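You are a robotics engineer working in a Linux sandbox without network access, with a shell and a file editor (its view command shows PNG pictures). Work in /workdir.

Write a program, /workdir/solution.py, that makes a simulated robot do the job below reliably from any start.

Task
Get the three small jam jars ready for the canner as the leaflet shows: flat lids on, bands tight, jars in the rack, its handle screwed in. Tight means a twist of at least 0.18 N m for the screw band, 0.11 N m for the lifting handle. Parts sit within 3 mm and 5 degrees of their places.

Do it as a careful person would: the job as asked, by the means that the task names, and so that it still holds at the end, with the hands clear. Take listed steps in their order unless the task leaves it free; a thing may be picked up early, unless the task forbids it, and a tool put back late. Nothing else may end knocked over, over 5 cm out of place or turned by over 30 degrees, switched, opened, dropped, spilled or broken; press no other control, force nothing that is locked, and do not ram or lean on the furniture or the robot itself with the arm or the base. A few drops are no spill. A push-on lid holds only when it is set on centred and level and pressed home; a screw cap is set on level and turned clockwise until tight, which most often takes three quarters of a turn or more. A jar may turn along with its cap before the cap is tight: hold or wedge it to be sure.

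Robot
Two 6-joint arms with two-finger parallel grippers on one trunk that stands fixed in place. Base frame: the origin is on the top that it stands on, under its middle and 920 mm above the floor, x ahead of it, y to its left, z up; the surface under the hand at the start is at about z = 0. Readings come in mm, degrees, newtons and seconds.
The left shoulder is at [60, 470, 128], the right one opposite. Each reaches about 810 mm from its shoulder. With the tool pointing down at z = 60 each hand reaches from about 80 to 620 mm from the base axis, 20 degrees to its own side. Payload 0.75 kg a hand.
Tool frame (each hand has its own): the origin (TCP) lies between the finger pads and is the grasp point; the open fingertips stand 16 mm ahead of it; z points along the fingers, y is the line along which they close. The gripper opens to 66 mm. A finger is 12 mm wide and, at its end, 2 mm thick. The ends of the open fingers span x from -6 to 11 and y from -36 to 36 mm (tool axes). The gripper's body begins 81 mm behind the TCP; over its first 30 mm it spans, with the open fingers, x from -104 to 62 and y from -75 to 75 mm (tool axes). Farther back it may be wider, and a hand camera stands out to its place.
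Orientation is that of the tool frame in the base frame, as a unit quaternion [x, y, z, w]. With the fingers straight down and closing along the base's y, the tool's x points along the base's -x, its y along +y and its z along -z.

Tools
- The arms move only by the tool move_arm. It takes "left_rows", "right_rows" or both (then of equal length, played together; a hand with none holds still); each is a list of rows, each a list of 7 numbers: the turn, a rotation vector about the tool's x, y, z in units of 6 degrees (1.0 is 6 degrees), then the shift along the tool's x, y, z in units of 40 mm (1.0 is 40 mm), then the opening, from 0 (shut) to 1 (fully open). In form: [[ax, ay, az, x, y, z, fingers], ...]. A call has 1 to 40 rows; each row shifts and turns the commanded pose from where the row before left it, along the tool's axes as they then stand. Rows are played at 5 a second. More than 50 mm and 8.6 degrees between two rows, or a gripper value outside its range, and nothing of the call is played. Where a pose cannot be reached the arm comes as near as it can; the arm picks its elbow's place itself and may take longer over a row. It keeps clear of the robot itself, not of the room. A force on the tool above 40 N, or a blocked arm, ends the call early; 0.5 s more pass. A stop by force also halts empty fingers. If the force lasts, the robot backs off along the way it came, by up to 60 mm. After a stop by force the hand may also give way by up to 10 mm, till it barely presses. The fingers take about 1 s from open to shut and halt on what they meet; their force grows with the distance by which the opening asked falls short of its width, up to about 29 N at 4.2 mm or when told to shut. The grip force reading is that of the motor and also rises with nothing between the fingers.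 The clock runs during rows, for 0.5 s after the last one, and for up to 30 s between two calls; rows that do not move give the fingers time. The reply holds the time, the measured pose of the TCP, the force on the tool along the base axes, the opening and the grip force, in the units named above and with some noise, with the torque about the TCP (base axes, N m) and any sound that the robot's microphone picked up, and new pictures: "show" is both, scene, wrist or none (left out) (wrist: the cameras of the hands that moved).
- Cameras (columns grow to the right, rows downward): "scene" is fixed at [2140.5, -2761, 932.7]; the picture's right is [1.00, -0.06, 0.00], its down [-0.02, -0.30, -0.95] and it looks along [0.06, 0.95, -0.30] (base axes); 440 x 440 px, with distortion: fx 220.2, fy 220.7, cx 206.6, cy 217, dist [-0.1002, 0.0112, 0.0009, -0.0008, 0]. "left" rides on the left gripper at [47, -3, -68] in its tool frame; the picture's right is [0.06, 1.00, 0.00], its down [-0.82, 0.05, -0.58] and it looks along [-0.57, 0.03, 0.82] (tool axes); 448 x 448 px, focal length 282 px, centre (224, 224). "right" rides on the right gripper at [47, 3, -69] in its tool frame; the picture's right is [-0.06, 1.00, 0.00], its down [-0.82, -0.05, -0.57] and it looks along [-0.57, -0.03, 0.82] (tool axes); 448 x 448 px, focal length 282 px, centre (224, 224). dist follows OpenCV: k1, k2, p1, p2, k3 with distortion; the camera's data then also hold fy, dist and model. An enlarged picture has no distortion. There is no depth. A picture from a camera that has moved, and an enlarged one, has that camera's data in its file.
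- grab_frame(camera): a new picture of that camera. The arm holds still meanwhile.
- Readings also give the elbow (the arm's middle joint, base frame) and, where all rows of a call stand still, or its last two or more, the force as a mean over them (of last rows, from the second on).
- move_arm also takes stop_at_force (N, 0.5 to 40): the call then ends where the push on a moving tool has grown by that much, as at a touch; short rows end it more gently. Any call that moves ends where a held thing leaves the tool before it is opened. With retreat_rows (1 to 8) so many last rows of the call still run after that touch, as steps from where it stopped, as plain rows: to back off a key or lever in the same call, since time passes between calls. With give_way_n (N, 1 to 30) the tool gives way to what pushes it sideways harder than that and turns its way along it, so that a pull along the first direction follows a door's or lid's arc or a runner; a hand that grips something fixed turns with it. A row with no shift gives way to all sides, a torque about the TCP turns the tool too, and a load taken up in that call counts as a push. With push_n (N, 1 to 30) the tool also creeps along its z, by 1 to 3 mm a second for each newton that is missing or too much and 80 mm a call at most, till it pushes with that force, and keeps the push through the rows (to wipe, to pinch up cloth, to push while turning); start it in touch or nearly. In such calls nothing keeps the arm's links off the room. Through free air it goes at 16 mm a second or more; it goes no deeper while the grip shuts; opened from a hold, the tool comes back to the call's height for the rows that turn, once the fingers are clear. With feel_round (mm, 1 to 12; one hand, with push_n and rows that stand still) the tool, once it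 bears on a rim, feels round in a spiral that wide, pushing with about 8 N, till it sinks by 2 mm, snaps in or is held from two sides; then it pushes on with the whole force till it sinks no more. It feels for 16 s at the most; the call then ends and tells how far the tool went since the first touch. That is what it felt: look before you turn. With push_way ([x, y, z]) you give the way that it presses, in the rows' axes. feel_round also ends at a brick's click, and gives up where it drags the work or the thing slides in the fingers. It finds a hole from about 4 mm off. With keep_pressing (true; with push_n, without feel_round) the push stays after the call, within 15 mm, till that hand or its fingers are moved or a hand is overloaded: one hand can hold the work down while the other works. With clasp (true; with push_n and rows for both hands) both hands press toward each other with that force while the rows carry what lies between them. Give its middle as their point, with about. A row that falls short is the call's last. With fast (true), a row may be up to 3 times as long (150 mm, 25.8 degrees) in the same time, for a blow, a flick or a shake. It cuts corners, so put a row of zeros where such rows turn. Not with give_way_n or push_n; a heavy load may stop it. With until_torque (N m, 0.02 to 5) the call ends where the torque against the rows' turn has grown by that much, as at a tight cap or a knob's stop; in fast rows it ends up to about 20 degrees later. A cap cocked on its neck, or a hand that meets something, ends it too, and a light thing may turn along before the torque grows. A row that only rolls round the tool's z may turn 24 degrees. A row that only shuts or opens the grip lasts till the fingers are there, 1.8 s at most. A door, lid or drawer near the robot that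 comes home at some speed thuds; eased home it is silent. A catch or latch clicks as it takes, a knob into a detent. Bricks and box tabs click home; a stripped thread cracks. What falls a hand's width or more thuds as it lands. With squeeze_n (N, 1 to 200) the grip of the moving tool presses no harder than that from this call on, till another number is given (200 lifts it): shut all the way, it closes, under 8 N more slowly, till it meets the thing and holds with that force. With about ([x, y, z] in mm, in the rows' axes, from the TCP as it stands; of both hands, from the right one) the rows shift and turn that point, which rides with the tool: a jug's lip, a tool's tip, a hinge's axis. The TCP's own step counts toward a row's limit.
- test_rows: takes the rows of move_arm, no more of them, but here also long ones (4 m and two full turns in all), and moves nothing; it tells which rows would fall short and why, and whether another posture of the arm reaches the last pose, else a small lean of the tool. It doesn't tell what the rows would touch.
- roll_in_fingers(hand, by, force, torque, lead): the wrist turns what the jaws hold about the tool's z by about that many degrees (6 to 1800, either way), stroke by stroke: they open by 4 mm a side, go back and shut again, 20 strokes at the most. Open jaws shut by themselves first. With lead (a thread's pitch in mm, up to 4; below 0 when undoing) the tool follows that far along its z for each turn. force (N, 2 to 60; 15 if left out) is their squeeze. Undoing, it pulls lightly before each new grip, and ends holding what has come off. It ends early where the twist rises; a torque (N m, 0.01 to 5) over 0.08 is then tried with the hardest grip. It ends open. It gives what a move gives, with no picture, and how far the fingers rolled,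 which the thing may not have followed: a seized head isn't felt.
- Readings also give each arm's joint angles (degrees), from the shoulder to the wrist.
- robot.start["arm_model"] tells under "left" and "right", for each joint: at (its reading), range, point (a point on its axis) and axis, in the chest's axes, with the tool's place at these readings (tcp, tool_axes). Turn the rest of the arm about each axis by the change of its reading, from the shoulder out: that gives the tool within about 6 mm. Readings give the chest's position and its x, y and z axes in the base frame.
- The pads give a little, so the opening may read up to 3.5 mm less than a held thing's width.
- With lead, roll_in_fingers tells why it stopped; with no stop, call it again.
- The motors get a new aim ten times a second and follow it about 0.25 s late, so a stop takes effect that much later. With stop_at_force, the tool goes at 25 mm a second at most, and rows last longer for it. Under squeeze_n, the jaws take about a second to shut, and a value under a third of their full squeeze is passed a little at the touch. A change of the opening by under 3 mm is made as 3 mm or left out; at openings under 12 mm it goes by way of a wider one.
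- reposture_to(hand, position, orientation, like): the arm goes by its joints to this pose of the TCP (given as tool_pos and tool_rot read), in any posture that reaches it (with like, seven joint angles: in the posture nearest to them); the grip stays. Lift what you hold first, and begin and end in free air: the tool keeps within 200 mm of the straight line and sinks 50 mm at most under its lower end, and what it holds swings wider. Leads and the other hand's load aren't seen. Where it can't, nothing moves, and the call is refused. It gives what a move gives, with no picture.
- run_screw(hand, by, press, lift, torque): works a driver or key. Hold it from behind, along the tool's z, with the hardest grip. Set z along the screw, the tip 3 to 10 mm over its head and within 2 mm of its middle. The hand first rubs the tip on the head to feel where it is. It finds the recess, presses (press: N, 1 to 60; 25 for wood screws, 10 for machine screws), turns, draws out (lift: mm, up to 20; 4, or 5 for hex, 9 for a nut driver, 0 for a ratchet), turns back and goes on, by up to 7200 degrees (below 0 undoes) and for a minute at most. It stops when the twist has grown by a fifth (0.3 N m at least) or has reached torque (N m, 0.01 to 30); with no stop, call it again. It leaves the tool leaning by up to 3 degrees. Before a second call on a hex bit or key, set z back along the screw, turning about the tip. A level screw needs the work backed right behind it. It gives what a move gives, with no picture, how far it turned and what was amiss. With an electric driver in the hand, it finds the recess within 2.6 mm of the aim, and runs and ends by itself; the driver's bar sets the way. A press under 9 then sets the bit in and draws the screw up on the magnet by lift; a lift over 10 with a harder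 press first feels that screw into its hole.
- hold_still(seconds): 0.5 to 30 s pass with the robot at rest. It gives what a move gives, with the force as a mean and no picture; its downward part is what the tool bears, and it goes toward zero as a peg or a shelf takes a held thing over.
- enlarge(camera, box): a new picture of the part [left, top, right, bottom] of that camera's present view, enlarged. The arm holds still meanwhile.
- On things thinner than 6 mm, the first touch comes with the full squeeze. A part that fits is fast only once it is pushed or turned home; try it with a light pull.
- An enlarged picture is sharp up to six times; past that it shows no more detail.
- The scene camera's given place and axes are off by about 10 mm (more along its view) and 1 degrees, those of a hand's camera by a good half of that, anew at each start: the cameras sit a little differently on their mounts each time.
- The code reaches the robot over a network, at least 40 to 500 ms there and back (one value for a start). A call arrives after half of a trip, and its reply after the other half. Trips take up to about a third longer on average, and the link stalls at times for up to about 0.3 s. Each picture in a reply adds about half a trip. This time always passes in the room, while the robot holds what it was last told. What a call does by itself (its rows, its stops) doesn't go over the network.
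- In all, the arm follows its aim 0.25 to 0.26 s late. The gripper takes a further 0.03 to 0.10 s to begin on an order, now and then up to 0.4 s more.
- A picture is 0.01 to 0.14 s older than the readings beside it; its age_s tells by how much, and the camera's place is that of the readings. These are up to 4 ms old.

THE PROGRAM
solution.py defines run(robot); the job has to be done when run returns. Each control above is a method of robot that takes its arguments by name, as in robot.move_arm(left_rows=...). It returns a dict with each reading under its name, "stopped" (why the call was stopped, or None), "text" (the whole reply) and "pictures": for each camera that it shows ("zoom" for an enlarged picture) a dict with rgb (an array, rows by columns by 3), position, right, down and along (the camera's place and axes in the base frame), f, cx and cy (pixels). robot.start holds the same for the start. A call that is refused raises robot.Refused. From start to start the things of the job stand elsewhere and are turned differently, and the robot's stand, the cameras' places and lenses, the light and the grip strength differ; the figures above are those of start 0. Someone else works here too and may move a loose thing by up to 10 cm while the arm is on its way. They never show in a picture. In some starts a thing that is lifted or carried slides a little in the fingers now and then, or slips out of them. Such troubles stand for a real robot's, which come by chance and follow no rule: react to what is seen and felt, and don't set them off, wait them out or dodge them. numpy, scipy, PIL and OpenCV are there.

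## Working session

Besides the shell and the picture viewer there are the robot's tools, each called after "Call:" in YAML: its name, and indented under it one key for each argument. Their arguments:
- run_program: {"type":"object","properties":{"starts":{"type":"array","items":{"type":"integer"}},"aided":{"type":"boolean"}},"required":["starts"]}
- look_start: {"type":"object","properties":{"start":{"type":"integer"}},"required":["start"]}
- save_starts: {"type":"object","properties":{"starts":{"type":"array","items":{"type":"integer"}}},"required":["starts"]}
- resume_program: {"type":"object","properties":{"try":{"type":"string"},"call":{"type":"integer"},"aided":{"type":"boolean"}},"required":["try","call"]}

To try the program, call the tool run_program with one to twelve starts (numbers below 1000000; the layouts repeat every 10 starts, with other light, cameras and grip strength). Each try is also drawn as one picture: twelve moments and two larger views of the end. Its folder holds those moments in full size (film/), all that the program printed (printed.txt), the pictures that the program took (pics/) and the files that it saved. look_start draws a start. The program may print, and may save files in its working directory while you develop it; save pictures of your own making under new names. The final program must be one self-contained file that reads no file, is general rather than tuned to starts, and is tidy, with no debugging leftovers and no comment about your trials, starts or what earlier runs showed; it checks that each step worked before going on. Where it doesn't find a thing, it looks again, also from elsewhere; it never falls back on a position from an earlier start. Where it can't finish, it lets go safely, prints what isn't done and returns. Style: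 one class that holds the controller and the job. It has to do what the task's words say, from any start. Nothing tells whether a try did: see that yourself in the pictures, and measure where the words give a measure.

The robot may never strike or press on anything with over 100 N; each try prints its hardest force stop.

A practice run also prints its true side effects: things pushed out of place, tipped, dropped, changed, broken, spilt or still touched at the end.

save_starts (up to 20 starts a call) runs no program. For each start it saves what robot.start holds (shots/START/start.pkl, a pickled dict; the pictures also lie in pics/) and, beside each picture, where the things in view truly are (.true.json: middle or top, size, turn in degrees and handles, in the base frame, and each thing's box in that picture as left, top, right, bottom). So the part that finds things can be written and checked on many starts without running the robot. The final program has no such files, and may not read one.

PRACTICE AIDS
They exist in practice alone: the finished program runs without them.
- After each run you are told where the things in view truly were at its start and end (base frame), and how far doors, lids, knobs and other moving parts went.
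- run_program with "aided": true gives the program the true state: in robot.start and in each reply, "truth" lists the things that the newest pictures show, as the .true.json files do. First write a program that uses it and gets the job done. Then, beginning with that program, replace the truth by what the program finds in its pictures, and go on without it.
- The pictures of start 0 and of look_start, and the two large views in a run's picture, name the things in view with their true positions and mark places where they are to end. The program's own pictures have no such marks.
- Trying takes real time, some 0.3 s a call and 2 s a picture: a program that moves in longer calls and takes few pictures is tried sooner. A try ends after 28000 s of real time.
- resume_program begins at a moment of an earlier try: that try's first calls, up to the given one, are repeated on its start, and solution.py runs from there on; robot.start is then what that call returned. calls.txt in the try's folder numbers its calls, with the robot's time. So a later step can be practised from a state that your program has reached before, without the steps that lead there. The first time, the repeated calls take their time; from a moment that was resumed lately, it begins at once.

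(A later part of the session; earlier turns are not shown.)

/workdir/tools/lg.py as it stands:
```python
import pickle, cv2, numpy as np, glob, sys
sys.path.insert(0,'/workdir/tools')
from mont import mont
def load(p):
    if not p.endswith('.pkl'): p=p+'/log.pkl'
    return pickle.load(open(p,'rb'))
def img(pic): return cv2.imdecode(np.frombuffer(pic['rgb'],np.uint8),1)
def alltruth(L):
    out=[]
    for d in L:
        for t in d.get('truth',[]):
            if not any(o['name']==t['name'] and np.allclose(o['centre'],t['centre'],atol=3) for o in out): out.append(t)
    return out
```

```bash
cd /workdir && sed -n 290,520p src/m_ctl.py
```

```text
    def raised(self, hand, joints, rise):
        """The posture with the tool that much higher, drawn in as far as the reach needs."""
        arm = self.arms[hand]
        tool = true_tool(arm, joints)
        for pull in np.arange(0, 2.1, 0.25) * rise:
            higher = shifted(tool, rise * UP - pull * level(azimuth_of(tool[:3, 3] - arm.shoulder)))
            if np.isfinite(strain(arm, higher)):
                return posture_for(arm, higher)
        return joints

    def routes(self, hand, goal):
        """Lists of postures by which to go to the goal: the plainest first, then scattered ones."""
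        arm = self.arms[hand]
        yield [goal]
        for rise in (40, 90, 150):
            first, last = (self.raised(hand, joints, rise) for joints in (arm.joints, goal))
            yield from ([first, goal], [last, goal], [first, last, goal])
        yield [first, self.posture(hand, self.outlook(hand, *REST)), last, goal]
        for _ in range(120):
            via = arm.joints + self.draws.uniform() * (goal - arm.joints)
            via += self.draws.normal(size=6) * [15, 15, 20, 8, 8, 0] * DEG
            if np.isfinite(strain(arm, true_tool(arm, via))) and via[4] > 15 * DEG:
                yield [via, goal]

    def travel(self, hand, target, alone=True):
        """Takes the hand to a pose by a way that is free, with the other one at rest unless it helps."""
        if alone:
            self.rest(OTHER[hand])
        self.anchor(hand)
        arm, goal = self.arms[hand], self.posture(hand, target)
        room, local = self.room(other=OTHER[hand]), self.shape_of(hand)

        def spare(joints):
            return gaps_in(room, arm_points(arm, joints, local)).min()

        ends = [(joints, spare(joints) - 3) for joints in (arm.joints, goal)]
        best, chosen = -14, None
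        for route in self.routes(hand, goal):
            path, worst = np.vstack([self.sweep(hand, *leg) for leg in zip([arm.joints] + route, route)]), np.inf
            for joints in path:
                wanted = min(15, *(gap + np.linalg.norm((joints - end) * [60, 60, 50, 30, 30, 10]) for end, gap in ends))
                if (worst := min(worst, spare(joints) - wanted)) <= best:
                    break
            else:
                best, chosen = worst, path
            if best >= 0:
                break
        self.note("route", None, None, best, [])
        if chosen is None:
            raise Setback("no free way for the %s hand" % hand)
        self.drive(hand, chosen)

    def rest(self, hand):
        if not self.arms[hand].resting:
            self.travel(hand, self.outlook(hand, *REST), alone=False)
            self.arms[hand].resting = True

    # ------------------------------------------------------------ looking

    def view_of(self, hand, picture):
        arm = self.arms[hand]
        joints = joints_for(arm, stated_camera(picture) @ inverse(arm.mount), arm.joints, as_read=True)
        joints = arm.joints if joints is None else joints
        tool = true_tool(arm, joints)
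        return prepare(SimpleNamespace(
            hand=hand, rgb=np.ascontiguousarray(picture["rgb"], np.uint8), lens=lens_of(picture),
            joints=joints, tool=tool, camera=tool @ true_mount(arm), opening=self.reply[hand + "_opening"]))

    def look(self, hand, point=None, radius=0.0):
        """A new view from the hand as it stands; enlarged round a point if one is given."""
        self.play({hand: [self.arms[hand].command]})
        if point is None:
            return self.view_of(hand, self.call("grab_frame", camera=hand)["pictures"][hand])
        arm = self.arms[hand]
        whole = SimpleNamespace(camera=self.tool(hand) @ true_mount(arm), lens=arm.lens)
        spots = project(whole, point + radius * np.vstack([np.eye(3), -np.eye(3)]) @ whole.camera[:3, :3].T)
        half = np.clip(np.ptp(spots, axis=0).max() / 2, 40, arm.frame_size / 2)
        middle = np.clip(spots.mean(0), half, arm.frame_size - half)
        box = np.r_[middle - half, middle + half].astype(int).tolist()
        return self.view_of(hand, self.call("enlarge", camera=hand, box=box)["pictures"]["zoom"])

    def outlook(self, hand, reach, azimuth, height, lean=0, roll=0, side=0):
        """A tool pose given from the hand's shoulder, mirrored for the left hand."""
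        mirror = DEG if hand == "right" else -DEG
        place = self.arms[hand].shoulder * [1, 1, 0] + reach * level(azimuth * mirror) + height * UP
        rotation = pointing(azimuth * mirror, lean * DEG) @ turn([side * mirror, 0, 0])
        return pose(rotation @ turn([0, 0, roll * mirror]), place)

    def survey(self, entries):
        """Views of the whole top from both hands."""
        views = []
        for hand in HANDS:
            self.anchor(hand)
        for entry in entries:
            goals = {hand: self.posture(hand, self.outlook(hand, *entry)) for hand in HANDS}
            self.play({hand: self.sweep(hand, self.arms[hand].command, goal) + [goal] * 2
                       for hand, goal in goals.items()}, show="wrist")
            views += [self.view_of(hand, self.reply["pictures"][hand]) for hand in HANDS]
        for arm in self.arms.values():
            arm.resting = False
        return views

    def calibrate(self):
        """Finds both arms' errors from how the top's grain lies in overlapping views."""
        views = []
        for change in OTHER_SURVEYS:
            views += self.survey(SURVEY + change)
            adjust(self.arms, views, grain_matches(views, rough=True), [200, 60, 20, 6, 2, 1, 0.6])
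            support = adjust(self.arms, views, grain_matches(views, rough=False), [1, 0.6, 0.4, 0.4])
            if np.sum(support > 40) >= 2 * len(SURVEY) - 2:
                break
        for view in views:
            view.tool = view.camera @ inverse(true_mount(self.arms[view.hand]))
        return views

    def vantages(self, hand, part):
        """Two tool poses from which the camera sees a part well, from different sides."""
        arm, middle, local = self.arms[hand], middle_of(part), self.shape_of(hand) + [0, 0, 0, 12]
        room, screens, options = self.room(), self.screens(part), []
        nearest = 140 + 1.4 * SHAPES[part.kind].size
        for further, steep, swing in itertools.product((0, 50, 110), (78, 66, 54, 42), (0, -25, 25, -55, 55)):
            azimuth = azimuth_of(middle - arm.shoulder) + (swing + self.draws.uniform(-10, 10)) * DEG
            eye = middle + (nearest + further) * (UP * np.sin(steep * DEG) - level(azimuth) * np.cos(steep * DEG))
            rotation = pointing(azimuth, (75 - steep) * DEG)
            tool = pose(rotation, eye - rotation @ arm.mount[:3, 3])
            cost = strain(arm, tool) + further / 120 + ((66 - steep) / 35) ** 2
            if np.isfinite(cost) and np.isfinite(self.crowding(hand, tool, local, room)):
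                unseen = hidden(screens, outline(part.kind, part.frame, eye)[0][::8], eye).mean()
                options.append((cost + 4 * unseen, eye - middle, tool))
        pairs = [(a[0] + b[0] + 0.1 * max(0, 32 - angle_between(a[1], b[1]) / DEG), a, b)
                 for a, b in itertools.combinations(options, 2)]
        if not pairs:
            raise Setback("no view of the " + part.kind)
        return [option[2] for option in sorted(min(pairs, key=lambda pair: pair[0])[1:], key=lambda o: o[1][2])]

    def screens(self, part):
        """The solids that may hide a part: all but itself and what it rests on or holds."""
        solids = self.solids(self.stack_of(part.frame, part) if part is not self.rack else [part])
        return solids[np.linalg.norm(solids[:, :3] - part.frame[:3, 3], axis=1) < 330]

    def sight(self, hand, *parts):
        """Looks closely from two sides at a spot where one of these parts may be.
        Takes over where the best fitting one is and returns it, or None if none fits."""
        first = parts[0]
        if self.arms[hand].load is None:
            self.arms[hand].opening = FULL_OPENING
        for _ in range(2):
            views = []
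            for tool in self.vantages(hand, first):
                self.travel(hand, tool)
                views.append(self.unloaded(self.look(hand, middle_of(first), SHAPES[first.kind].size + 18)))
            frame, score, part = max(((*closer_fit(views, part.kind, part.frame, self.screens(first)), part)
                                      for part in parts), key=lambda fit: fit[1])
            self.note("locate", part, frame, score, views)
            if score > SEEN:
                self.move(part, frame)
                return part
        return None

    def locate(self, hand, part):
        if self.sight(hand, part) is None:
            raise Setback("the %s is not where it was" % part.kind)

    def unloaded(self, view):
        """The view with what its hand holds masked out."""
        arm = self.arms[view.hand]
        if arm.load is not None:
            mask_out(view, load_points(arm.load.kind, arm.held)[:, :3])
        return view

    def move(self, part, frame):
        """Takes over a part's new place; what is on the rack goes with it."""
        for other in self.parts:
            if part is self.rack and other.place is not None:
                other.frame = frame @ inverse(part.frame) @ other.frame
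        part.frame = frame

    def confirm(self, hand, part):
        """Looks at a part from just over it and takes over where it is."""
        view = self.look(hand)
        frame, score = fit_part([view], part.kind, part.frame, [2, 2, 1], [0, 0, 0], self.screens(part))
        self.note("confirm", part, frame, score, [view])
        if score < SEEN:
            raise Setback("the %s is not where it was" % part.kind)
        self.move(part, frame)

    def check_load(self, hand):
        """Looks at what the hand holds, for it may have slid. Returns the view."""
        arm, view = self.arms[hand], self.look(hand)
        kind = arm.load.kind
        if not self.grips(hand, kind):
            raise Setback("the %s is not in the fingers" % kind)
        frame, score = fit_part([view], kind, view.tool @ arm.held, [2, 0.3, 2.5], [0.005, 0.08, 0],
                                axes=view.tool[:3, :3], pivot=GRASPS[kind].height)
        self.note("load", arm.load, frame, score, [view], view.tool @ arm.held)
        if score > SEEN:
            arm.held = inverse(view.tool) @ frame
        return view

    def rack_stands(self, hand):
        """Looks past the hand's load to tell whether the rack is still where it was."""
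        view = self.unloaded(self.check_load(hand))
        frame, score = fit_part([view], "rack", self.rack.frame, [2, 2, 1], [0, 0, 0.02], self.screens(self.rack))
        self.note("hover", self.rack, frame, score, [view])
        return score > SEEN and np.linalg.norm(frame[:2, 3] - self.rack.frame[:2, 3]) < 2.5

    def note(self, *a):
        pass

    def take_stock(self, views):
        """Finds the rack, and the parts that are not on it."""
        frame, score = find_rack(views, self.body, azimuth_of(self.rack.frame[:3, 0]) if self.rack else 0)
        if score < 0.3:
            raise Setback("the rack is not to be seen")
        if self.rack is None:
            self.rack = new_part("rack", frame)
            self.boards = find_boards(views, np.vstack([self.body, solids_of("rack", frame)]))
        self.move(self.rack, frame)
        self.parts = [self.rack] + [part for part in self.parts if part.place is not None]
        for score, kind, frame in find_loose(views, self.boards, np.vstack([self.body, solids_of("rack", frame)[:1]])):
            part = new_part(kind, frame)
            if score > SEEN and all(np.linalg.norm(middle_of(part) - middle_of(other)) > 25 for other in self.parts):
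                self.parts.append(part)
                if kind == "handle" or kind == "lid" and frame[2, 3] > POST_TOP - 5:
                    stand = solids_of("lid post" if kind == "lid" else "handle holder", frame)
                    self.stands = np.vstack([self.stands, stand])
        self.note("stock", None, None, 0, views)
```

```bash
cd /workdir && cat src/n_job.py
```

```text
    # ------------------------------------------------------------ taking and setting down

    def placed(self, kind, place):
        return next((part for part in self.parts if part.place == place and part.kind in (kind, "closed jar")), None)

    def lacking(self, kind):
        """The places that have no part of this kind yet."""
        return [place for place in ((STUD,) if kind == "handle" else CUPS) if not self.placed(kind, place)]

    def loose(self, kind):
        return [part for part in self.parts if part.kind == kind and part.place is None]

    def base_of(self, kind, place):
        return self.rack if SEATS[kind][0] == "rack" else self.placed(SEATS[kind][0], place)

    def seat(self, kind, place):
        """The frame in which a part rests when it has been set on."""
        base = self.base_of(kind, place)
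        return pose(np.eye(3), apply(base.frame, SPOTS[place] * (base is self.rack) + SEATS[kind][1] * UP))

    def nearest_hand(self, part):
        return min(HANDS, key=lambda hand: np.linalg.norm(part.frame[:3, 3] - self.arms[hand].shoulder))

    def pick(self, hand, part, held):
        arm, grasp = self.arms[hand], GRASPS[part.kind]
        tool = self.pose_at(hand, part, held, part.frame)[1]
        if tool is None:
            raise Setback("no way to take the " + part.kind)
        arm.opening = grasp.open
        self.travel(hand, backed(tool, grasp.back + 25))
        self.take_hold(hand, part, tool)
        self.lift(hand, part, grasp.rise)

    def take_hold(self, hand, part, tool):
        """From over a part: makes sure of where it is, goes down and shuts the fingers on it."""
        grasp, before = GRASPS[part.kind], part.frame
        self.confirm(hand, part)
        tool = shifted(tool, part.frame[:3, 3] - before[:3, 3])
        self.glide(hand, backed(tool, grasp.back))
        self.settle(hand, backed(tool, grasp.back), 1.5)
        self.glide(hand, tool, 8)
        self.settle(hand, tool, 0.7)
        self.grip(hand, 0)
        if not self.grips(hand, part.kind):
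            raise Setback("the fingers did not shut on the " + part.kind)

    def lift(self, hand, part, rise):
        arm, tool = self.arms[hand], self.tool(hand)
        held = inverse(tool) @ part.frame
        arm.load, arm.origin = part, part.frame
        arm.held = shifted(held, -apply(held, GRASPS[part.kind].height * UP)[1] * np.array([0, 1, 0]))
        self.glide(hand, shifted(tool, rise * UP))
        if not self.grips(hand, part.kind):
            raise Setback("the %s did not come along" % part.kind)

    def over(self, hand, tool, frame):
        """The pose nearest to the given one in which the hand has its load at the frame."""
        held = self.arms[hand].held
        tool = swung(tool, tool[:3, 3], turn_between((tool @ held)[:3, 2], frame[:3, 2]))
        return shifted(tool, frame[:3, 3] - (tool @ held)[:3, 3])

    def carry(self, hand, frame):
        """Takes the load over a frame. Returns the tool pose for setting it down there."""
        arm = self.arms[hand]
        tool = self.pose_at(hand, arm.load, arm.held, frame)[1]
        if tool is None:
            raise Setback("no way to set down the " + arm.load.kind)
        self.travel(hand, shifted(tool, GRASPS[arm.load.kind].rise * UP))
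        return tool

    def set_down(self, hand, tool, frame):
        """From over the frame: lowers the load on to it and lets go."""
        arm, grasp = self.arms[hand], GRASPS[self.arms[hand].load.kind]
        self.glide(hand, shifted(self.over(hand, tool, frame), grasp.entry * UP))
        self.check_load(hand)
        tool = self.over(hand, tool, frame)
        for attempt, aside in enumerate([np.zeros(3)] * 2 + [1.5 * level(k * 72 * DEG) for k in (0, 2, 4, 1, 3)]):
            entry = shifted(tool, aside + grasp.entry * UP)
            if attempt:
                self.glide(hand, entry)
            self.settle(hand, entry, 0.5, arm.held[:3, 3])
            self.glide(hand, shifted(tool, aside + grasp.release * UP), 3, free=False)
            short = (self.tool(hand) @ arm.held)[:3, 3] - frame[:3, 3]
            self.note("down", arm.load, self.tool(hand) @ arm.held, 0, [], frame)
            if short[2] < max(grasp.release, 0) + 2.8:
                break
        else:
            raise Setback("the %s does not go down into its place" % arm.load.kind)
        arm.load.frame = self.tool(hand) @ arm.held
        self.let_go(hand, arm.load.kind)

    def let_go(self, hand, kind):
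        arm, grasp = self.arms[hand], GRASPS[kind]
        self.relax(hand)
        arm.load = None
        self.grip(hand, grasp.open)
        self.glide(hand, backed(self.tool(hand), grasp.back + 25))

    def sits(self, part, place):
        off = part.frame[:3, 3] - self.seat(part.kind, place)[:3, 3]
        return (np.linalg.norm(off[:2]) < (2.6 if part.kind == "lid" else 4) and -8 < off[2] < 2.5
                and tilt_of(part.frame) < 4 * DEG)

    def inspect(self, place, hand=None):
        """Looks at a place on the rack and takes over what is there. What is there but does
        not sit counts as loose. Returns the uppermost part, or None."""
        guesses = {kind: new_part(kind, pose(np.eye(3), apply(self.rack.frame, SPOTS[place] + height * UP)))
                   for kind, height in STACKS[place].items()}
        first = next(iter(guesses.values()))
        known = {part.kind: part for part in self.stack_of(first.frame, first)[1:]}
        self.parts += guesses.values()
        top = self.sight(hand or self.nearest_hand(first), *guesses.values())
        self.forget([*known.values(), *guesses.values()])
        if top is None:
            return None
        under = [known.get(kind, guess) for kind, guess in guesses.items()][list(guesses).index(top.kind) + 1:]
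        for part in under:
            part.place = place
        self.parts[1:1] = [top] + under
        if self.sits(top, place):
            if top.kind == "band":
                self.forget(under)
                top.kind = "closed jar"
            top.place, top.tight = place, top.kind in known and known[top.kind].tight
        return top

    def forget(self, parts):
        self.parts = [part for part in self.parts if not any(part is other for other in parts)]

    def free_frames(self, part):
        """Frames in which a part can be put down with room round it, nearest first."""
        solids = self.solids([part])
        corners = [apply(frame, [*(half * signs), 0]) for frame, half in self.boards
                   for signs in itertools.product((-1, 1), repeat=2)]
        known_top = Delaunay(np.vstack([solids[:, :3], *corners])[:, :2])
        spots = np.mgrid[-200:201:25, -200:201:25, 0:1].reshape(3, -1).T + middle_of(part) * [1, 1, 0]
        spots = spots[(known_top.find_simplex(spots[:, :2]) >= 0) & (np.abs(off_boards(self.boards, spots)) > 45)
                      & (distance_to(solids, spots + 20 * UP) > 65)]
        for spot in sorted(spots, key=lambda spot: np.linalg.norm(spot - middle_of(part))):
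            spot = spot + ground_height(self.boards, spot) * UP
            if part.kind != "handle":
                yield pose(np.eye(3), spot)
            if part.kind == "jar" and tilt_of(part.frame) > 50 * DEG:
                yield from (lying("jar", spot + 28 * UP, angle * DEG) for angle in range(0, 360, 45))

    def shunt(self, part, seat):
        """Puts a part that cannot be taken straight to its seat down somewhere handier."""
        holds = [(hand, holding(part.kind, lean * DEG)) for hand in HANDS for lean in leans_for(part, steep=True)]
        holds = [hold for hold in holds if np.isfinite(self.pose_at(hold[0], part, hold[1], part.frame)[0])]
        for frame in self.free_frames(part):
            hold = next((hold for hold in holds if self.pose_at(hold[0], part, hold[1], frame)[0] < 3), None)
            if hold and self.plan_transfer(part, frame, seat):
                self.pick(hold[0], part, hold[1])
                self.set_down(hold[0], self.carry(hold[0], frame), frame)
                return
        raise Setback("the %s cannot be taken to its place" % part.kind)

    def mount(self, kind):
        """Takes a loose part of this kind to a free place, and looks how it sits there."""
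        def urgency(part):
            distance = np.linalg.norm(part.frame[:2, 3] - self.rack.frame[:2, 3])
            return distance > 70, tilt_of(part.frame) < 50 * DEG, distance

        loose = self.loose(kind)[:len(self.lacking(kind))]
        if not loose:
            raise Setback("no %s is to be seen" % kind)
        part, crowd = min(loose, key=urgency), np.mean([part.frame[:3, 3] for part in loose], 0)
        places = sorted(self.lacking(kind), key=lambda place: -np.linalg.norm(self.seat(kind, place)[:3, 3] - crowd))
        self.locate(self.nearest_hand(part), part)
        for place in places:
            if plan := self.plan_transfer(part, part.frame, self.seat(kind, place)):
                break
        else:
            return self.shunt(part, self.seat(kind, places[0]))
        hand, held = plan
        if not any(self.base_of(kind, place) is other for other in self.stack_of(part.frame, part)):
            self.locate(hand, self.base_of(kind, place))
        self.pick(hand, part, held)
        self.put(hand, self.carry(hand, self.seat(kind, place)), place)

    def put(self, hand, tool, place):
        """From over a place on the rack: sets the load down there, and looks how it sits."""
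        kind = self.arms[hand].load.kind
        if not self.rack_stands(hand):
            self.locate(hand, self.rack)
            tool = self.carry(hand, self.seat(kind, place))
        self.set_down(hand, tool, self.seat(kind, place))
        top = self.inspect(place, hand)
        if top is None or top.kind not in (kind, "closed jar"):
            raise Setback("the %s is not where it was put" % kind)

    # ------------------------------------------------------------ screwing

    def plan_screwing(self, part):
        """The hand that can best turn a part from straight above, its first pose, and its stroke."""
        grasp, options = GRASPS[part.kind], []
        room, local = self.room(self.stack_of(part.frame, part)), hand_points(grasp.open)
        point = apply(part.frame, (grasp.height + grasp.depth) * UP)
        for hand, arm in self.arms.items():
            start, run = None, 0
            for roll in np.arange(-160, 161, 10) * DEG:
                tool = pose(pointing(azimuth_of(point - arm.shoulder), 0, roll), point)
                poses = [tool, backed(tool, grasp.back + 25)]
                cost = strain(arm, backed(tool, grasp.back + 25 if part.kind == "handle" else grasp.rise))
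                if np.isfinite(cost) and all(np.isfinite(self.crowding(hand, p, local, room)) for p in poses):
                    start, run = (tool, 0) if start is None else (start, run + 10 * DEG)
                    options.append((np.linalg.norm(point - arm.shoulder) / 200 - run, hand, start, run))
                else:
                    start = None
        if not options or max(option[3] for option in options) < 60 * DEG:
            raise Setback("no room to turn the " + part.kind)
        return min(options, key=lambda option: option[0])[1:]

    def stroke(self, hand, angle, step, pitch=0.0, press=0.0, **options):
        """Turns clockwise by the wrist alone, following a thread down and pressing (by mm of the
        arm's give). Tells whether the twist rose."""
        arm = self.arms[hand]
        lower = joints_for(arm, shifted(self.tool(hand), -(0.5 + pitch * angle / (2 * np.pi)) * UP), arm.joints)
        change = angle * clockwise(arm) + (lower - arm.joints) * (pitch > 0)
        shares = np.linspace(0, 1, int(np.ceil(angle / step)) + 1)[1:, None]
        commands, _ = self.lead(hand, arm.joints + shares * change)
        if press:
            down = downwards(arm)
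            commands = self.lead(hand, arm.joints + press * down + shares * change)[0]
            self.play({hand: commands[:1] * 2})
        return self.play({hand: commands}, **options)

    def twist_reading(self, hand):
        return self.reply[hand + "_moment"][2]

    def tighten(self, hand, kind, friction, press=0.0):
        """Winds the wrist on in small steps. Tells whether the twist got as high as it should."""
        arm, firm = self.arms[hand], 0
        self.stroke(hand, 0.3 * DEG, DEG, press=press)
        for _ in range(30):
            twist = self.twist_reading(hand) - friction
            self.note("twist", None, None, twist, [])
            firm = firm + 1 if twist > TWIST[kind] else 0
            if firm == 2:
                return True
            step = 0 if firm else np.clip((TWIST[kind] + 0.04 - twist) * 3, 0.3, 1) * DEG
            self.play({hand: [arm.command + step * clockwise(arm)] * 2})
        return False

    def regrip(self, hand, part, tool):
        """Lets go of a part, rolls back to the tool pose's turn and takes it again at its middle."""
        grasp = GRASPS[part.kind]
        self.relax(hand)
        sunk = self.tool(hand)[2, 3] - grasp.height - grasp.depth
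        self.grip(hand, grasp.open)
        part.frame = pose(np.eye(3), [*part.frame[:2, 3], sunk])
        tool = pose(tool[:3, :3], apply(part.frame, (grasp.height + grasp.depth) * UP))
        self.drive(hand, self.sweep(hand, self.arms[hand].joints, self.posture(hand, tool)))
        self.confirm(hand, part)
        self.settle(hand, pose(tool[:3, :3], apply(part.frame, (grasp.height + grasp.depth) * UP)), 0.6)
        self.grip(hand, 0)
        if not self.grips(hand, part.kind):
            raise Setback("the fingers did not shut on the " + part.kind)

    def begin_screwing(self, part):
        hand, tool, angle = self.plan_screwing(part)
        grasp = GRASPS[part.kind]
        self.arms[hand].opening = grasp.open
        self.travel(hand, backed(tool, grasp.back + 25))
        self.take_hold(hand, part, tool)
        return hand, tool, angle

    def screw_handle(self, handle):
        """Screws the handle down. The hand presses the rack to the top, so that it stays put."""
        hand, tool, angle = self.begin_screwing(handle)
        for _ in range(int(2600 * DEG / angle)):
            rose = self.stroke(hand, angle - 30 * DEG, 3 * DEG, PITCH["handle"], press=3, until_torque=0.12)
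            self.note("stroke", handle, self.tool(hand), rose, [])
            if rose and self.tighten(hand, "handle", 0.04, press=3):
                break
            self.regrip(hand, handle, tool)
        else:
            raise Setback("the handle does not get tight")
        self.let_go(hand, "handle")
        self.locate(hand, self.rack)
        self.locate(hand, handle)
        handle.tight = handle.frame[2, 3] - self.rack.frame[2, 3] < BOSS_TOP + 2

    def screw_band(self, jar):
        """Runs a band down in the rack, where the jar then turns along, and tightens it in the air."""
        hand, tool, angle = self.begin_screwing(jar)
        for _ in range(int(1100 * DEG / angle) + 1):
            top = jar.frame[2, 3]
            self.stroke(hand, angle, 6 * DEG, PITCH[jar.kind], press=2)
            self.note("stroke", jar, self.tool(hand), 0, [])
            self.regrip(hand, jar, tool)
            if (top - jar.frame[2, 3] < 0.4 * PITCH[jar.kind] * angle / (2 * np.pi)
                    or jar.frame[2, 3] < self.seat(jar.kind, jar.place)[2, 3] + 0.7):
                break
        self.tighten_aloft(hand, jar, angle)

    def plan_holding(self, hand, jar):
        """Where a hand that has a jar by its band takes it, and the other hand's pose at its body."""
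        arm, room, options = self.arms[hand], self.room([jar]), []
        inward = level(azimuth_of(arm.shoulder - jar.frame[:3, 3]))
        for rise, pull, lean in itertools.product((115, 135, 155, 180), (0, 25, 50), (90, 80)):
            way, held = rise * UP + pull * inward, inverse(pose(pointing(0, lean * DEG), -WAIST * UP))
            cost, side = self.best_pose(OTHER[hand], "jar", held, shifted(jar.frame, way), room, 90, 0)
            options.append((cost + rise / 150 + pull / 25 + strain(arm, shifted(self.tool(hand), way)), way, side))
        cost, way, side = min(options, key=lambda option: option[0])
        if np.isinf(cost):
            raise Setback("no room to hold a jar")
        return way, side

    def tighten_aloft(self, hand, jar, angle):
        """Lifts the jar by its band over its cup, holds it with the other hand and tightens."""
        arm, helper, rise = self.arms[hand], OTHER[hand], GRASPS[jar.kind].rise
        way, side = self.plan_holding(hand, jar)
        self.lift(hand, jar, rise)
        self.glide(hand, shifted(self.tool(hand), way - rise * UP))
        self.arms[helper].opening = FULL_OPENING
        self.travel(helper, backed(side, 90), alone=False)
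        self.check_load(hand)
        side = pose(side[:3, :3], apply(self.tool(hand) @ arm.held, -WAIST * UP))
        self.glide(helper, backed(side, 50))
        self.settle(helper, backed(side, 50), 1.5)
        self.glide(helper, side, 8)
        self.settle(helper, side, 0.9)
        self.grip(helper, 0)
        if not self.grips(helper, "jar"):
            raise Setback("the jar did not come along with its band")
        jar.tight = any(self.stroke(hand, 38 * DEG, DEG, until_torque=0.08) and self.tighten(hand, jar.kind, 0.04)
                        for _ in range(int(angle / (45 * DEG))))
        self.relax(hand)
        self.let_go(helper, "jar")
        self.rest(helper)
        self.anchor(hand)
        self.glide(hand, shifted(self.tool(hand), rise * UP - way))
        self.put(hand, self.tool(hand), jar.place)

    # ------------------------------------------------------------ the job

    def undone(self):
        """What is still to do, in the leaflet's order, as (words, action, argument)."""
        def mounting(kind, words):
            return [(words, self.mount, kind)] * len(self.lacking(kind))

        def screwing(kind, words, action):
            return [(words, action, part) for part in self.parts
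                    if part.kind == kind and part.place is not None and not part.tight]

        return (mounting("jar", "a jar into the rack") + mounting("lid", "a lid on to its jar")
                + screwing("closed jar", "a band tight", self.screw_band) + mounting("band", "a band on to its jar")
                + mounting("handle", "the handle on to the rack") + screwing("handle", "the handle tight", self.screw_handle))

    def recover(self):
        """Sets down what is held and takes both hands out of the way."""
        for hand in sorted(HANDS, key=lambda hand: self.arms[hand].load is not None):
            arm = self.arms[hand]
            if arm.load is not None and self.grips(hand, arm.load.kind):
                try:
                    self.set_down(hand, self.carry(hand, arm.origin), arm.origin)
                except Setback as setback:
                    print("Could not put back the %s: %s" % (arm.load.kind, setback))
            arm.load = None
            if arm.opening < FULL_OPENING or self.tool(hand)[2, 3] < 200:
                self.relax(hand)
                self.grip(hand, FULL_OPENING)
                for distance in (60, 30):
                    if np.isfinite(strain(arm, backed(self.tool(hand), distance))):
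                        self.glide(hand, backed(self.tool(hand), distance))
                        break
            self.rest(hand)

    def attempt(self, number):
        """Takes stock, and works until all is done and has been looked over."""
        if number:
            self.recover()
        looked_over = self.rack is None
        self.take_stock(self.survey(SURVEY + OTHER_SURVEYS[number % 3]) if self.rack else self.calibrate())
        for _ in range(30):
            if not looked_over:
                self.locate(self.nearest_hand(self.rack), self.rack)
                for place in (*CUPS, STUD):
                    self.inspect(place)
            if not self.undone():
                return
            _, action, argument = self.undone()[0]
            action(argument)
            looked_over = bool(self.undone())

    def work(self):
        for number in range(10):
            try:
                self.attempt(number)
                break
            except (Setback, self.robot.Refused) as setback:
                print("Setback:", setback)
                self.note("setback", None, None, 0, [])
        with contextlib.suppress(Setback, self.robot.Refused):
            self.recover()
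        for words, _, _ in self.undone():
            print("Not done:", words)


def run(robot):
    Canner(robot).work()
```

```bash
cd /workdir && cat ex/full.py ex/dev.py tools/ed.py tools/dry.sh tools/fake.py tools/run.py tools/an.py tools/tr.py build.sh
```

```text
class Dev(Canner):
    notes=[]; nrec=0
    def view_of(s,h,p):
        v=Canner.view_of(s,h,p); v.n=len(s.robot.log)-1; return v
    def note(s,what,part,frame,score,views,extra=None):
        R=s.robot
        if what=='setback':
            import traceback; extra=traceback.format_exc(); s.nrec+=1
            print('  at call',len(R.log)-1,*[l.split()[-1] for l in extra.split('\n') if l.startswith('  File')][2:])
        s.notes.append(dict(what=what,n=len(R.log)-1,kind=part and part.kind,guess=part and part.frame,frame=frame,score=score,views=[(v.n,v.hand) for v in views],extra=extra,
            screens=s.screens(part) if part else None,parts=[(p.kind,p.frame,p.place) for p in s.parts],boards=s.boards,stands=s.stands,tight=[p.tight for p in s.parts]))
        if s.nrec>MAXREC: raise SystemExit
MAXREC=3
def run(robot):
    R=Logged(robot); c=Dev(R); R.owner=c
    try: c.work()
    except SystemExit: pass
    finally: R.save(); pickle.dump(c.notes,open('notes.pkl','wb'))


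# ======== dev harness
import pickle, time
np.set_printoptions(precision=2,suppress=True,linewidth=170)
class Logged:
    def __init__(s,robot):
        s.r=robot; s.start=robot.start; s.Refused=robot.Refused; s.log=[]; s.owner=None; s.tag=None; s.truth=[]
        s.rec('start',{},robot.start)
    def rec(s,name,args,r):
        d={k:v for k,v in r.items() if k!='pictures'}
        d['pics']={k:{a:(b if a!='rgb' else cv2.imencode('.png',np.ascontiguousarray(b[...,::-1]))[1].tobytes()) for a,b in v.items()} for k,v in r.get('pictures',{}).items() if k!='scene'}
        d.update(call=name,args=args,n=len(s.log),tag=s.tag)
        if s.owner is not None and hasattr(s.owner,'arms'):
            d['before']={h:a.command.copy() for h,a in s.owner.arms.items() if hasattr(a,'command')}; d['errors']={h:a.errors.copy() for h,a in s.owner.arms.items()}
        if r.get('truth'): s.truth=r['truth']
        s.log.append(d)
    def __getattr__(s,name):
        def f(**a):
            r=getattr(s.r,name)(**a); s.rec(name,a,r)

            return r
        return f
    def save(s): pickle.dump(s.log,open('log.pkl','wb'))
    def things(s,name):
        out=[]
        for d in s.log:
            ts=[t for t in d.get('truth',[]) if t['name']==name]
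            out=ts+[o for o in out if all(np.linalg.norm(np.subtract(o['centre'],t['centre']))>25 for t in ts)]
        return out
def harness(robot,body,cls=None):
    R=Logged(robot); c=(cls or Canner)(R); R.owner=c
    try: body(c,R)
    finally: R.save()
def resume(robot,path,n,body):
    L=pickle.load(open('/workdir/runs/'+path+'/log.pkl','rb')); st=dict(L[0])
    st['pictures']={k:dict(p,rgb=cv2.imdecode(np.frombuffer(p['rgb'],np.uint8),1)[...,::-1]) for k,p in L[0]['pics'].items()}
    now=robot.start; R=Logged(robot); R.log=L[:n+1]; R.start=st; c=Canner(R); R.owner=c
    c.reply=now if 'left_tool_pos' in now else [d for d in R.log if 'left_tool_pos' in d][-1]
    for h,a in c.arms.items():
        a.errors=L[n+1]['errors'][h]; a.command=L[n+1]['before'][h]; c.read(h)
        rows=[d['args'][h+'_rows'] for d in R.log if h+'_rows' in d['args']]; a.opening=rows[-1][-1][-1]
    try: body(c,R)
    finally: R.save()
def sub(path, a, b, count=1):
    s=open(path).read(); assert a in s, a; open(path,'w').write(s.replace(a,b,count))
def between(path, a, b, new):
    s=open(path).read(); i=s.index(a); j=s.index(b,i) if b else len(s); open(path,'w').write(s[:i]+new+s[j:])
A,B,C,D,E,F,M,N=['/workdir/src/'+f+'.py' for f in 'a_geo b_kin c_cal d_room e_fit f_find m_ctl n_job'.split()]
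#!/bin/bash
cd /workdir/tools; for k in "$@"; do echo $k; done | OMP_NUM_THREADS=1 OPENBLAS_NUM_THREADS=1 xargs -P2 -I{} sh -c 'python3 fake.py {} > /tmp/f{}.txt 2>&1'
for k in "$@"; do grep -E "==|screw|let go|Setback|Error|rows|route|shunt" /tmp/f$k.txt | sed 's/.*   screw/screw/; s/ q \[.*//' | tr -s ' ' | tr '\n' ';'; echo; done
# kinematic dry run of the whole job on a stored survey (no physics, no pictures)
from cache import *
import time, traceback
class Dry(Canner):
    def play(s,commands,**o):
        for h,p in commands.items():
            a=s.arms[h]; fr=[chain(a,q)[0] for q in [a.command,*p]]
            st=np.array([difference(y,x) for x,y in zip(fr,fr[1:])])
            assert np.linalg.norm(st[:,:3],axis=1).max()<50 and np.linalg.norm(st[:,3:],axis=1).max()<8.6*DEG,'row too long'
            a.command=a.joints=p[-1]; s.rows+=len(p)
        s.calls+=1; return 'until_torque' in o
    def lead(s,h,path): return list(path),np.zeros(6)
    def look(s,*a): s.pics+=1
    def grips(s,*a): return True
    def confirm(s,*a): s.pics+=1
    def check_load(s,*a): s.pics+=1
    def tighten(s,*a,**k): return True
    def anchor(s,h): pass
    def rack_stands(s,h): return True
    def sight(s,h,*parts):
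        part=parts[0]
        for t in s.vantages(h,part): s.travel(h,t); s.pics+=1
        if len(parts)>1:
            have=[p.kind for p in s.stack_of(part.frame,part) if not any(p is q for q in parts)]
            part=[p for p in parts if p.kind in have or 'closed jar' in have][0]
        if part.kind=='handle' and part.place is not None: part.frame=pose(np.eye(3),s.rack.frame[:3,3]+24*UP)
        return part
    def pick(s,h,part,held):
        print('   pick',h,part.kind,part.frame[:3,3].round(),'lean %.0f'%(angle_between(held[:3,2],-UP)/DEG*-np.sign(held[0,2]-1e-9)),end=' '); Canner.pick(s,h,part,held); print('q',(s.arms[h].joints/DEG).round()) if part.kind in('jar','handle') else None
    def let_go(s,h,k):
        if V or tilt_of(s.tool(h))<110*DEG: print('      let go',h,s.tool(h)[:3,3].round(),'q',(s.arms[h].joints/DEG).round())
        Canner.let_go(s,h,k)
    def shunt(s,p,seat):
        t=time.time(); Canner.shunt(s,p,seat); print('   shunted to',middle_of(p).round(),p.frame[:3,2].round(2),round(time.time()-t))
    def plan_screwing(s,p):
        r=Canner.plan_screwing(s,p); print('   screw',r[0],round(r[2]/DEG)); return r
    def note(s,what,p,f,sc,v,x=None):
        if what=='route' and sc<0: print('      route %.0f'%sc)
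    def recover(s): raise SystemExit
V=0
for run in sys.argv[1:]:
    vs,T=survey('014_start'+run); o=Off('../runs/014_start'+run); c=o.c; c.__class__=Dry; c.rows=c.calls=c.pics=0
    for v in vs: prepare(v)
    o.at(11)
    for a in c.arms.values(): a.command=a.joints
    print('==',run); t0=time.time(); c.take_stock(vs); print([(b[0][:2,3].round(),(2*b[1]).round()) for b in c.boards])
    for p in c.parts:
        if p.kind=='jar' and tilt_of(p.frame)<50*DEG:
            t=min([t for t in T if t['name']=='small jam jar'],key=lambda t:np.linalg.norm(t['centre'][:2]-p.frame[:2,3]))
            if t['tilt']==0: m=apply(p.frame,68*UP); p.frame=pose(np.eye(3),[*m[:2],t['centre'][2]-38])
        if p.kind=='jar' and run=='49' and tilt_of(p.frame)>1: p.frame=lying('jar',np.array([51,191,28.]),165*DEG)
        if p.kind=='band' and run=='45' and p.frame[0,3]<150: p.frame=pose(turn(15*DEG*level(135*DEG)*-1),[*p.frame[:2,3],7.5]); print(tilt(p.frame))
        if p.kind in('band','lid') and tilt_of(p.frame)<6*DEG: p.frame=pose(np.eye(3),[*p.frame[:2,3],min((0,10,24),key=lambda z:abs(z-p.frame[2,3]))])
    try:
        while st:=c.undone(): st[0][1](st[0][2])
    except Exception as e: print(''.join(traceback.format_exc().splitlines(True)[-7:]))
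    print('rows',c.rows,'calls',c.calls,'pics',c.pics,'cpu %.0f'%(time.time()-t0))
from off import *
KIND={'small jam jar':'jar','flat lid':'lid','screw band':'band','lifting handle':'handle','canning rack':'rack'}
HC={'closed jar':7.5,'jar':38,'lid':2.2,'band':7.5,'handle':64.5,'rack':16.6}
class Run(Off):
    def __init__(s,name):
        s.path=glob.glob('/workdir/runs/'+name+'*')[0] if not os.path.exists('/workdir/runs/'+name) else '/workdir/runs/'+name
        Off.__init__(s,s.path); s.N=pickle.load(open(s.path+'/notes.pkl','rb')); s.G=np.eye(4)
        st=[n for n in s.N if n['what']=='stock']
        A=[];B=[]
        if st and any('truth' in d for d in s.L):
            T=alltruth(s.L[:st[0]['n']+1])
            for k,F,_ in st[0]['parts']:
                if k in('lid','rack','handle','band') and tilt_of(F)<5*DEG:
                    p=apply(F,HC[k]*UP); t=min(T,key=lambda t:np.linalg.norm(t['centre']-p)+1e3*(KIND.get(t['name'])!=k))
                    if np.linalg.norm(t['centre']-p)<20: A.append(p[:2]); B.append(t['centre'][:2])
            A,B=np.array(A),np.array(B); a,b=A-A.mean(0),B-B.mean(0); th=np.arctan2((a[:,0]*b[:,1]-a[:,1]*b[:,0]).sum(),(a*b).sum()); R=turn(th*UP)
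            s.G=pose(R,np.r_[B.mean(0),0]-R@np.r_[A.mean(0),0])
    def truth(s,n,kind,F):
        p=apply(s.G@F,HC[kind]*UP)
        for d in s.L[n:max(n-4,0):-1]:
            c=[t for t in d.get('truth',[]) if KIND.get(t['name'])==kind.replace('closed jar','band')]
            if c:
                t=min(c,key=lambda t:np.linalg.norm(t['centre']-p)); return t,p-t['centre']
        return None,None
    def vs(s,note): return [s.view(n,h) for n,h in note['views']]
    def line(s,i):
        n=s.N[i]; k=n['kind']; F=n['frame']; t=''
        if F is not None and k and n['what'] not in('stroke',):
            tr,d=s.truth(n['n'],k,F); t='%s t%.1f'%(F[:3,3].round(1),tilt_of(F)/DEG)
            if tr is not None and n['what']!='down': t+=' err%s/t%s'%(d.round(1),tr['tilt'])
            ref=n['extra'] if n['what'] in('load','down') else n['guess']
            t+=' d%s'%(F[:3,3]-ref[:3,3]).round(1)
        elif n['what']=='stroke':
            d=s.L[n['n']]; h=[h for h in HANDS if h+'_rows' in d['args']][0]; t='%s F%s M%s'%(F[:3,3].round(1),np.round(d[h+'_ft_force']),d[h+'_moment'][2])
        elif n['what']=='setback': t=n['extra'].strip().split('\n')[-1]
        return ' '.join(('%d[%d] %s %s %.2f %s'%(i,n['n'],n['what'],k or '',n['score'],t)).split())
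from run import *
r=Run(sys.argv[1]); lo,hi=(int(sys.argv[2]),int(sys.argv[3])) if len(sys.argv)>3 else (0,9999); tw=[]
for i,n in enumerate(r.N):
    if not lo<=n['n']<=hi or n['what']=='hover' or n['what']=='route' and n['score']>=0: continue
    if n['what']=='twist': tw.append('%.2f'%n['score']); continue
    if tw: print('   twist',*tw); tw=[]
    print(r.line(i))
if tw: print('   twist',*tw)
# trajectory of truth of one kind over calls
from run import *
r=Run(sys.argv[1]); kind=sys.argv[2]; lo,hi=int(sys.argv[3]),int(sys.argv[4]); last=[]
for d in r.L[lo:hi]:
    for t in d.get('truth',[]):
        if KIND.get(t['name'])==kind:
            key=(np.round(t['centre']).tolist(),t['tilt'])
            if all(np.linalg.norm(np.subtract(key[0],k[0]))>3 or abs(key[1]-k[1])>3 for k in last): last.append(key); print(d['n'],key,t['yaw'],end=' | ')
print()
for n in r.N:
    if n['what']=='setback' and 'left the tool' in n['extra']:
        d=r.L[n['n']]; print('slip',n['n'],[(h,d[h+'_tool_pos']) for h in HANDS if h+'_rows' in d['args']],[l for l in d['text'].split('\n') if 'sound' in l or 'hud' in l])
#!/bin/bash
# build.sh            -> final solution ; build.sh ex/x.py -> dev build with harness
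cd /workdir; cat src/*.py > solution.py
if [ -n "$1" ]; then cat ex/dev.py "$@" >> solution.py; fi
python3 -c "import ast;ast.parse(open('solution.py').read())"
```

```bash
cd /workdir/tools && cat off.py sh.py | head -80; for s in 52 53 54; do echo == $s; python3 tr.py 023_start$s lid 0 2000; done; python3 tr.py 023_start58 jar 0 2000
```

```text
import sys; sys.path.insert(0,'/workdir/tools')
from lg import *
import glob
import os
_src=''.join(open(f).read() for f in sorted(glob.glob('/workdir/src/*.py'))); _f='/tmp/all%d.py'%os.getpid(); open(_f,'w').write(_src); exec(compile(_src,_f,'exec'),globals())
np.set_printoptions(precision=2,suppress=True,linewidth=170)
def pic(p):
    q=dict(p); q['rgb']=img(p)[...,::-1]; return q
class Off:
        s.L=L=load(path); st=dict(L[0]); st['pictures']={k:pic(p) for k,p in L[0]['pics'].items()}
        s.c=Canner(SimpleNamespace(start=st,Refused=Exception))
        e=[d['errors'] for d in L if 'errors' in d]
        if e:
            for h in HANDS: s.c.arms[h].errors=e[-1][h]
    def at(s,n):
        d=[x for x in s.L[:n+1] if 'left_tool_pos' in x][-1]; s.c.reply=d
        for h in HANDS: s.c.read(h)
    def view(s,n,h=None):
        d=s.L[n]; s.at(n)
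        if 'zoom' in d['pics']: v=s.c.view_of(d['args']['camera'],pic(d['pics']['zoom']))
        else:
            h=h or list(d['pics'])[0]; v=s.c.view_of(h,pic(d['pics'][h]))
        v.n=n; return v
    def views(s,a=0,b=10**6):
        return [s.view(d['n'],h) for d in s.L if a<=d['n']<b for h in d['pics']]
def circ(c,axis,r,n=90):
    axis=unit(axis); u=unit(np.cross(axis,[.3,1,.1])); w=np.cross(axis,u); t=np.arange(n)*2*np.pi/n
    return np.asarray(c)+r*(np.cos(t)[:,None]*u+np.sin(t)[:,None]*w)
def dots(im,v,P,col=(0,255,0),s=1):
    for p in project(v,P).reshape(-1,2):
        if np.abs(p).max()<5000: cv2.circle(im,(int(round((p[0]+.5)*s-.5)),int(round((p[1]+.5)*s-.5))),0 if s==1 else 1,col,-1)
def bgr(v,s=1): 
    im=np.ascontiguousarray(v.rgb[...,::-1]); return im if s==1 else cv2.resize(im,None,fx=s,fy=s,interpolation=cv2.INTER_CUBIC)
def show_fit(v,kind,F,s=1,txt=''):
    im=bgr(v,s); dots(im,v,outline(kind,F,v.camera[:3,3])[0],s=s); cv2.putText(im,txt,(3,14),0,.5,(0,255,255)); return im
def tilt(F): return F[:2,2]/DEG
def why(c,hand,part,lean,frame,step=30):
    held=holding(part.kind,lean*DEG); room=c.room(c.stack_of(frame,part)); a=c.arms[hand]; local=hand_points(GRASPS[part.kind].open); g=GRASPS[part.kind]
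    print('why',hand,part.kind,lean,frame[:3,3],tilt(frame))
    for spin in azimuth_of(frame[2,:2])+np.arange(0,360,step)*DEG:
        tool=frame@pose(turn(spin*UP),np.zeros(3))@inverse(held); out=[]
        for T in(tool,backed(tool,g.back+25),shifted(tool,g.rise*UP)):
            q=posture_for(a,T)
            if q is None: out.append('reach'); continue
            if np.isinf(strain(a,T)): out.append('lim%s'%(q/DEG).round()); continue
            P=arm_points(a,q,local); P[:len(local),:3]=apply(T,local[:,:3]); gp=gaps_in(room,P); k=gp.argmin()
            out.append('%.1f@%s/%s'%(gp[k],local[k,:3].round() if k<len(local) else 'arm',P[k,:3].round()) if gp[k]<0 else 'ok%.0f'%gp[k])
        print('  %.0f'%(wrap(spin)/DEG),*out)
from run import *
ims=[]
for a in sys.argv[1:]:
    if '_' in a: r=Run(a); continue
    n=r.N[int(a)]
    for v in r.vs(n):
        im=bgr(v); F=n['frame'] if n['frame'] is not None else n['guess']
        if F is not None: dots(im,v,outline(n['kind'],F,v.camera[:3,3])[0][::2])
        cv2.putText(im,'%s %s %.2f'%(a,n['what'],n['score']),(3,14),0,.5,(0,255,255)); ims.append(im)
mont(ims,'../v/a.png',min(4,len(ims)),448 if len(ims)<9 else 360)
== 52
4 ([102.0, 141.0, 26.0], 0) 80.0 | 4 ([18.0, 156.0, 26.0], 0) 80.0 | 5 ([185.0, 127.0, 26.0], 0) 80.0 | 177 ([185.0, 127.0, 64.0], 0) 80.0 | 179 ([170.0, -71.0, 124.0], 1) 70.0 | 182 ([168.0, -70.0, 87.0], 1) 70.0 | 185 ([167.0, -70.0, 94.0], 1) 70.0 | 189 ([168.0, -72.0, 84.0], 0) 69.0 | 222 ([102.0, 142.0, 64.0], 0) 80.0 | 224 ([99.0, -32.0, 124.0], 1) 110.0 | 227 ([97.0, -31.0, 93.0], 0) 110.0 | 230 ([97.0, -31.0, 87.0], 0) 110.0 | 232 ([97.0, -32.0, 84.0], 0) 111.0 | 267 ([18.0, 156.0, 66.0], 0) 81.0 | 
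slip 269 [('left', [306.2, 391.2, 301.7])] ['heard: thud']
== 53
0 ([282.0, -275.0, 26.0], 0) -88.0 | 0 ([367.0, -273.0, 26.0], 0) -88.0 | 3 ([197.0, -278.0, 26.0], 0) -88.0 | 186 ([281.0, -275.0, 66.0], 0) -88.0 | 188 ([239.0, -26.0, 126.0], 1) -48.0 | 191 ([239.0, -28.0, 92.0], 0) -48.0 | 195 ([239.0, -27.0, 88.0], 0) -48.0 | 197 ([239.0, -27.0, 84.0], 0) -48.0 | 230 ([198.0, -278.0, 67.0], 0) -88.0 | 232 ([306.0, -132.0, 10.0], 180) -80.0 | 322 ([367.0, -273.0, 65.0], 0) -88.0 | 324 ([237.0, -111.0, 123.0], 0) -68.0 | 327 ([236.0, -111.0, 93.0], 0) -68.0 | 331 ([236.0, -110.0, 87.0], 1) -68.0 | 
slip 232 [('right', [300.2, -101.1, 135.4])] []
== 54
0 ([160.0, -272.0, 26.0], 0) -76.0 | 0 ([242.0, -252.0, 26.0], 0) -76.0 | 0 ([325.0, -232.0, 26.0], 0) -76.0 | 193 ([325.0, -233.0, 64.0], 0) -76.0 | 195 ([246.0, -23.0, 123.0], 1) -26.0 | 198 ([247.0, -23.0, 93.0], 1) -26.0 | 201 ([246.0, -23.0, 88.0], 1) -27.0 | 203 ([246.0, -23.0, 84.0], 0) -27.0 | 236 ([243.0, -252.0, 66.0], 0) -77.0 | 238 ([301.0, -126.0, 10.0], 0) -66.0 | 328 ([159.0, -272.0, 66.0], 0) -76.0 | 330 ([318.0, -64.0, 123.0], 1) -106.0 | 333 ([317.0, -64.0, 93.0], 1) -107.0 | 336 ([318.0, -65.0, 89.0], 1) -107.0 | 346 ([318.0, -64.0, 84.0], 0) -107.0 | 
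slip 238 [('right', [303.7, -94.2, 132.5])] []
4 ([79.0, 188.0, 38.0], 0) 29.0 | 4 ([274.0, 181.0, 48.0], 0) -88.0 | 5 ([106.0, -32.0, 38.0], 0) 179.0 | 39 ([107.0, -32.0, 121.0], 1) 179.0 | 41 ([215.0, -119.0, 133.0], 1) 129.0 | 44 ([214.0, -121.0, 70.0], 0) 129.0 | 51 ([215.0, -119.0, 73.0], 0) 129.0 | 54 ([215.0, -119.0, 46.0], 0) 129.0 | 92 ([275.0, 183.0, 133.0], 1) -88.0 | 94 ([286.0, -75.0, 134.0], 0) -56.0 | 97 ([285.0, -75.0, 72.0], 0) -56.0 | 102 ([284.0, -76.0, 76.0], 0) -56.0 | 106 ([285.0, -75.0, 46.0], 0) -56.0 | 142 ([82.0, 325.0, 28.0], 90) 102.0 | 
slip 142 [('left', [70.3, 188.3, 129.1])] []
```

```bash
cd /workdir && ls runs | tail -30; ls runs/023_start52; ls runs/023_start52/film | head -20
```

```text
014_start44
014_start45
014_start46
014_start47
014_start48
014_start49
015_start0
016_start0
017_start0
018_start0
019_start0
020_start0
021_start0
021_start1
022_start2
022_start4
022_start9
023_start50
023_start51
023_start52
023_start53
023_start54
023_start55
023_start56
023_start57
023_start58
023_start59
024_start50
024_start51
024_start53
calls.txt
film
film.png
log.pkl
notes.pkl
pics
printed.txt
solution.py
00_0s.png
01_36s.png
02_88s.png
03_141s.png
04_204s.png
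05_283s.png
06_359s.png
07_499s.png
08_699s.png
09_927s.png
10_1040s.png
11_1185s.png
```

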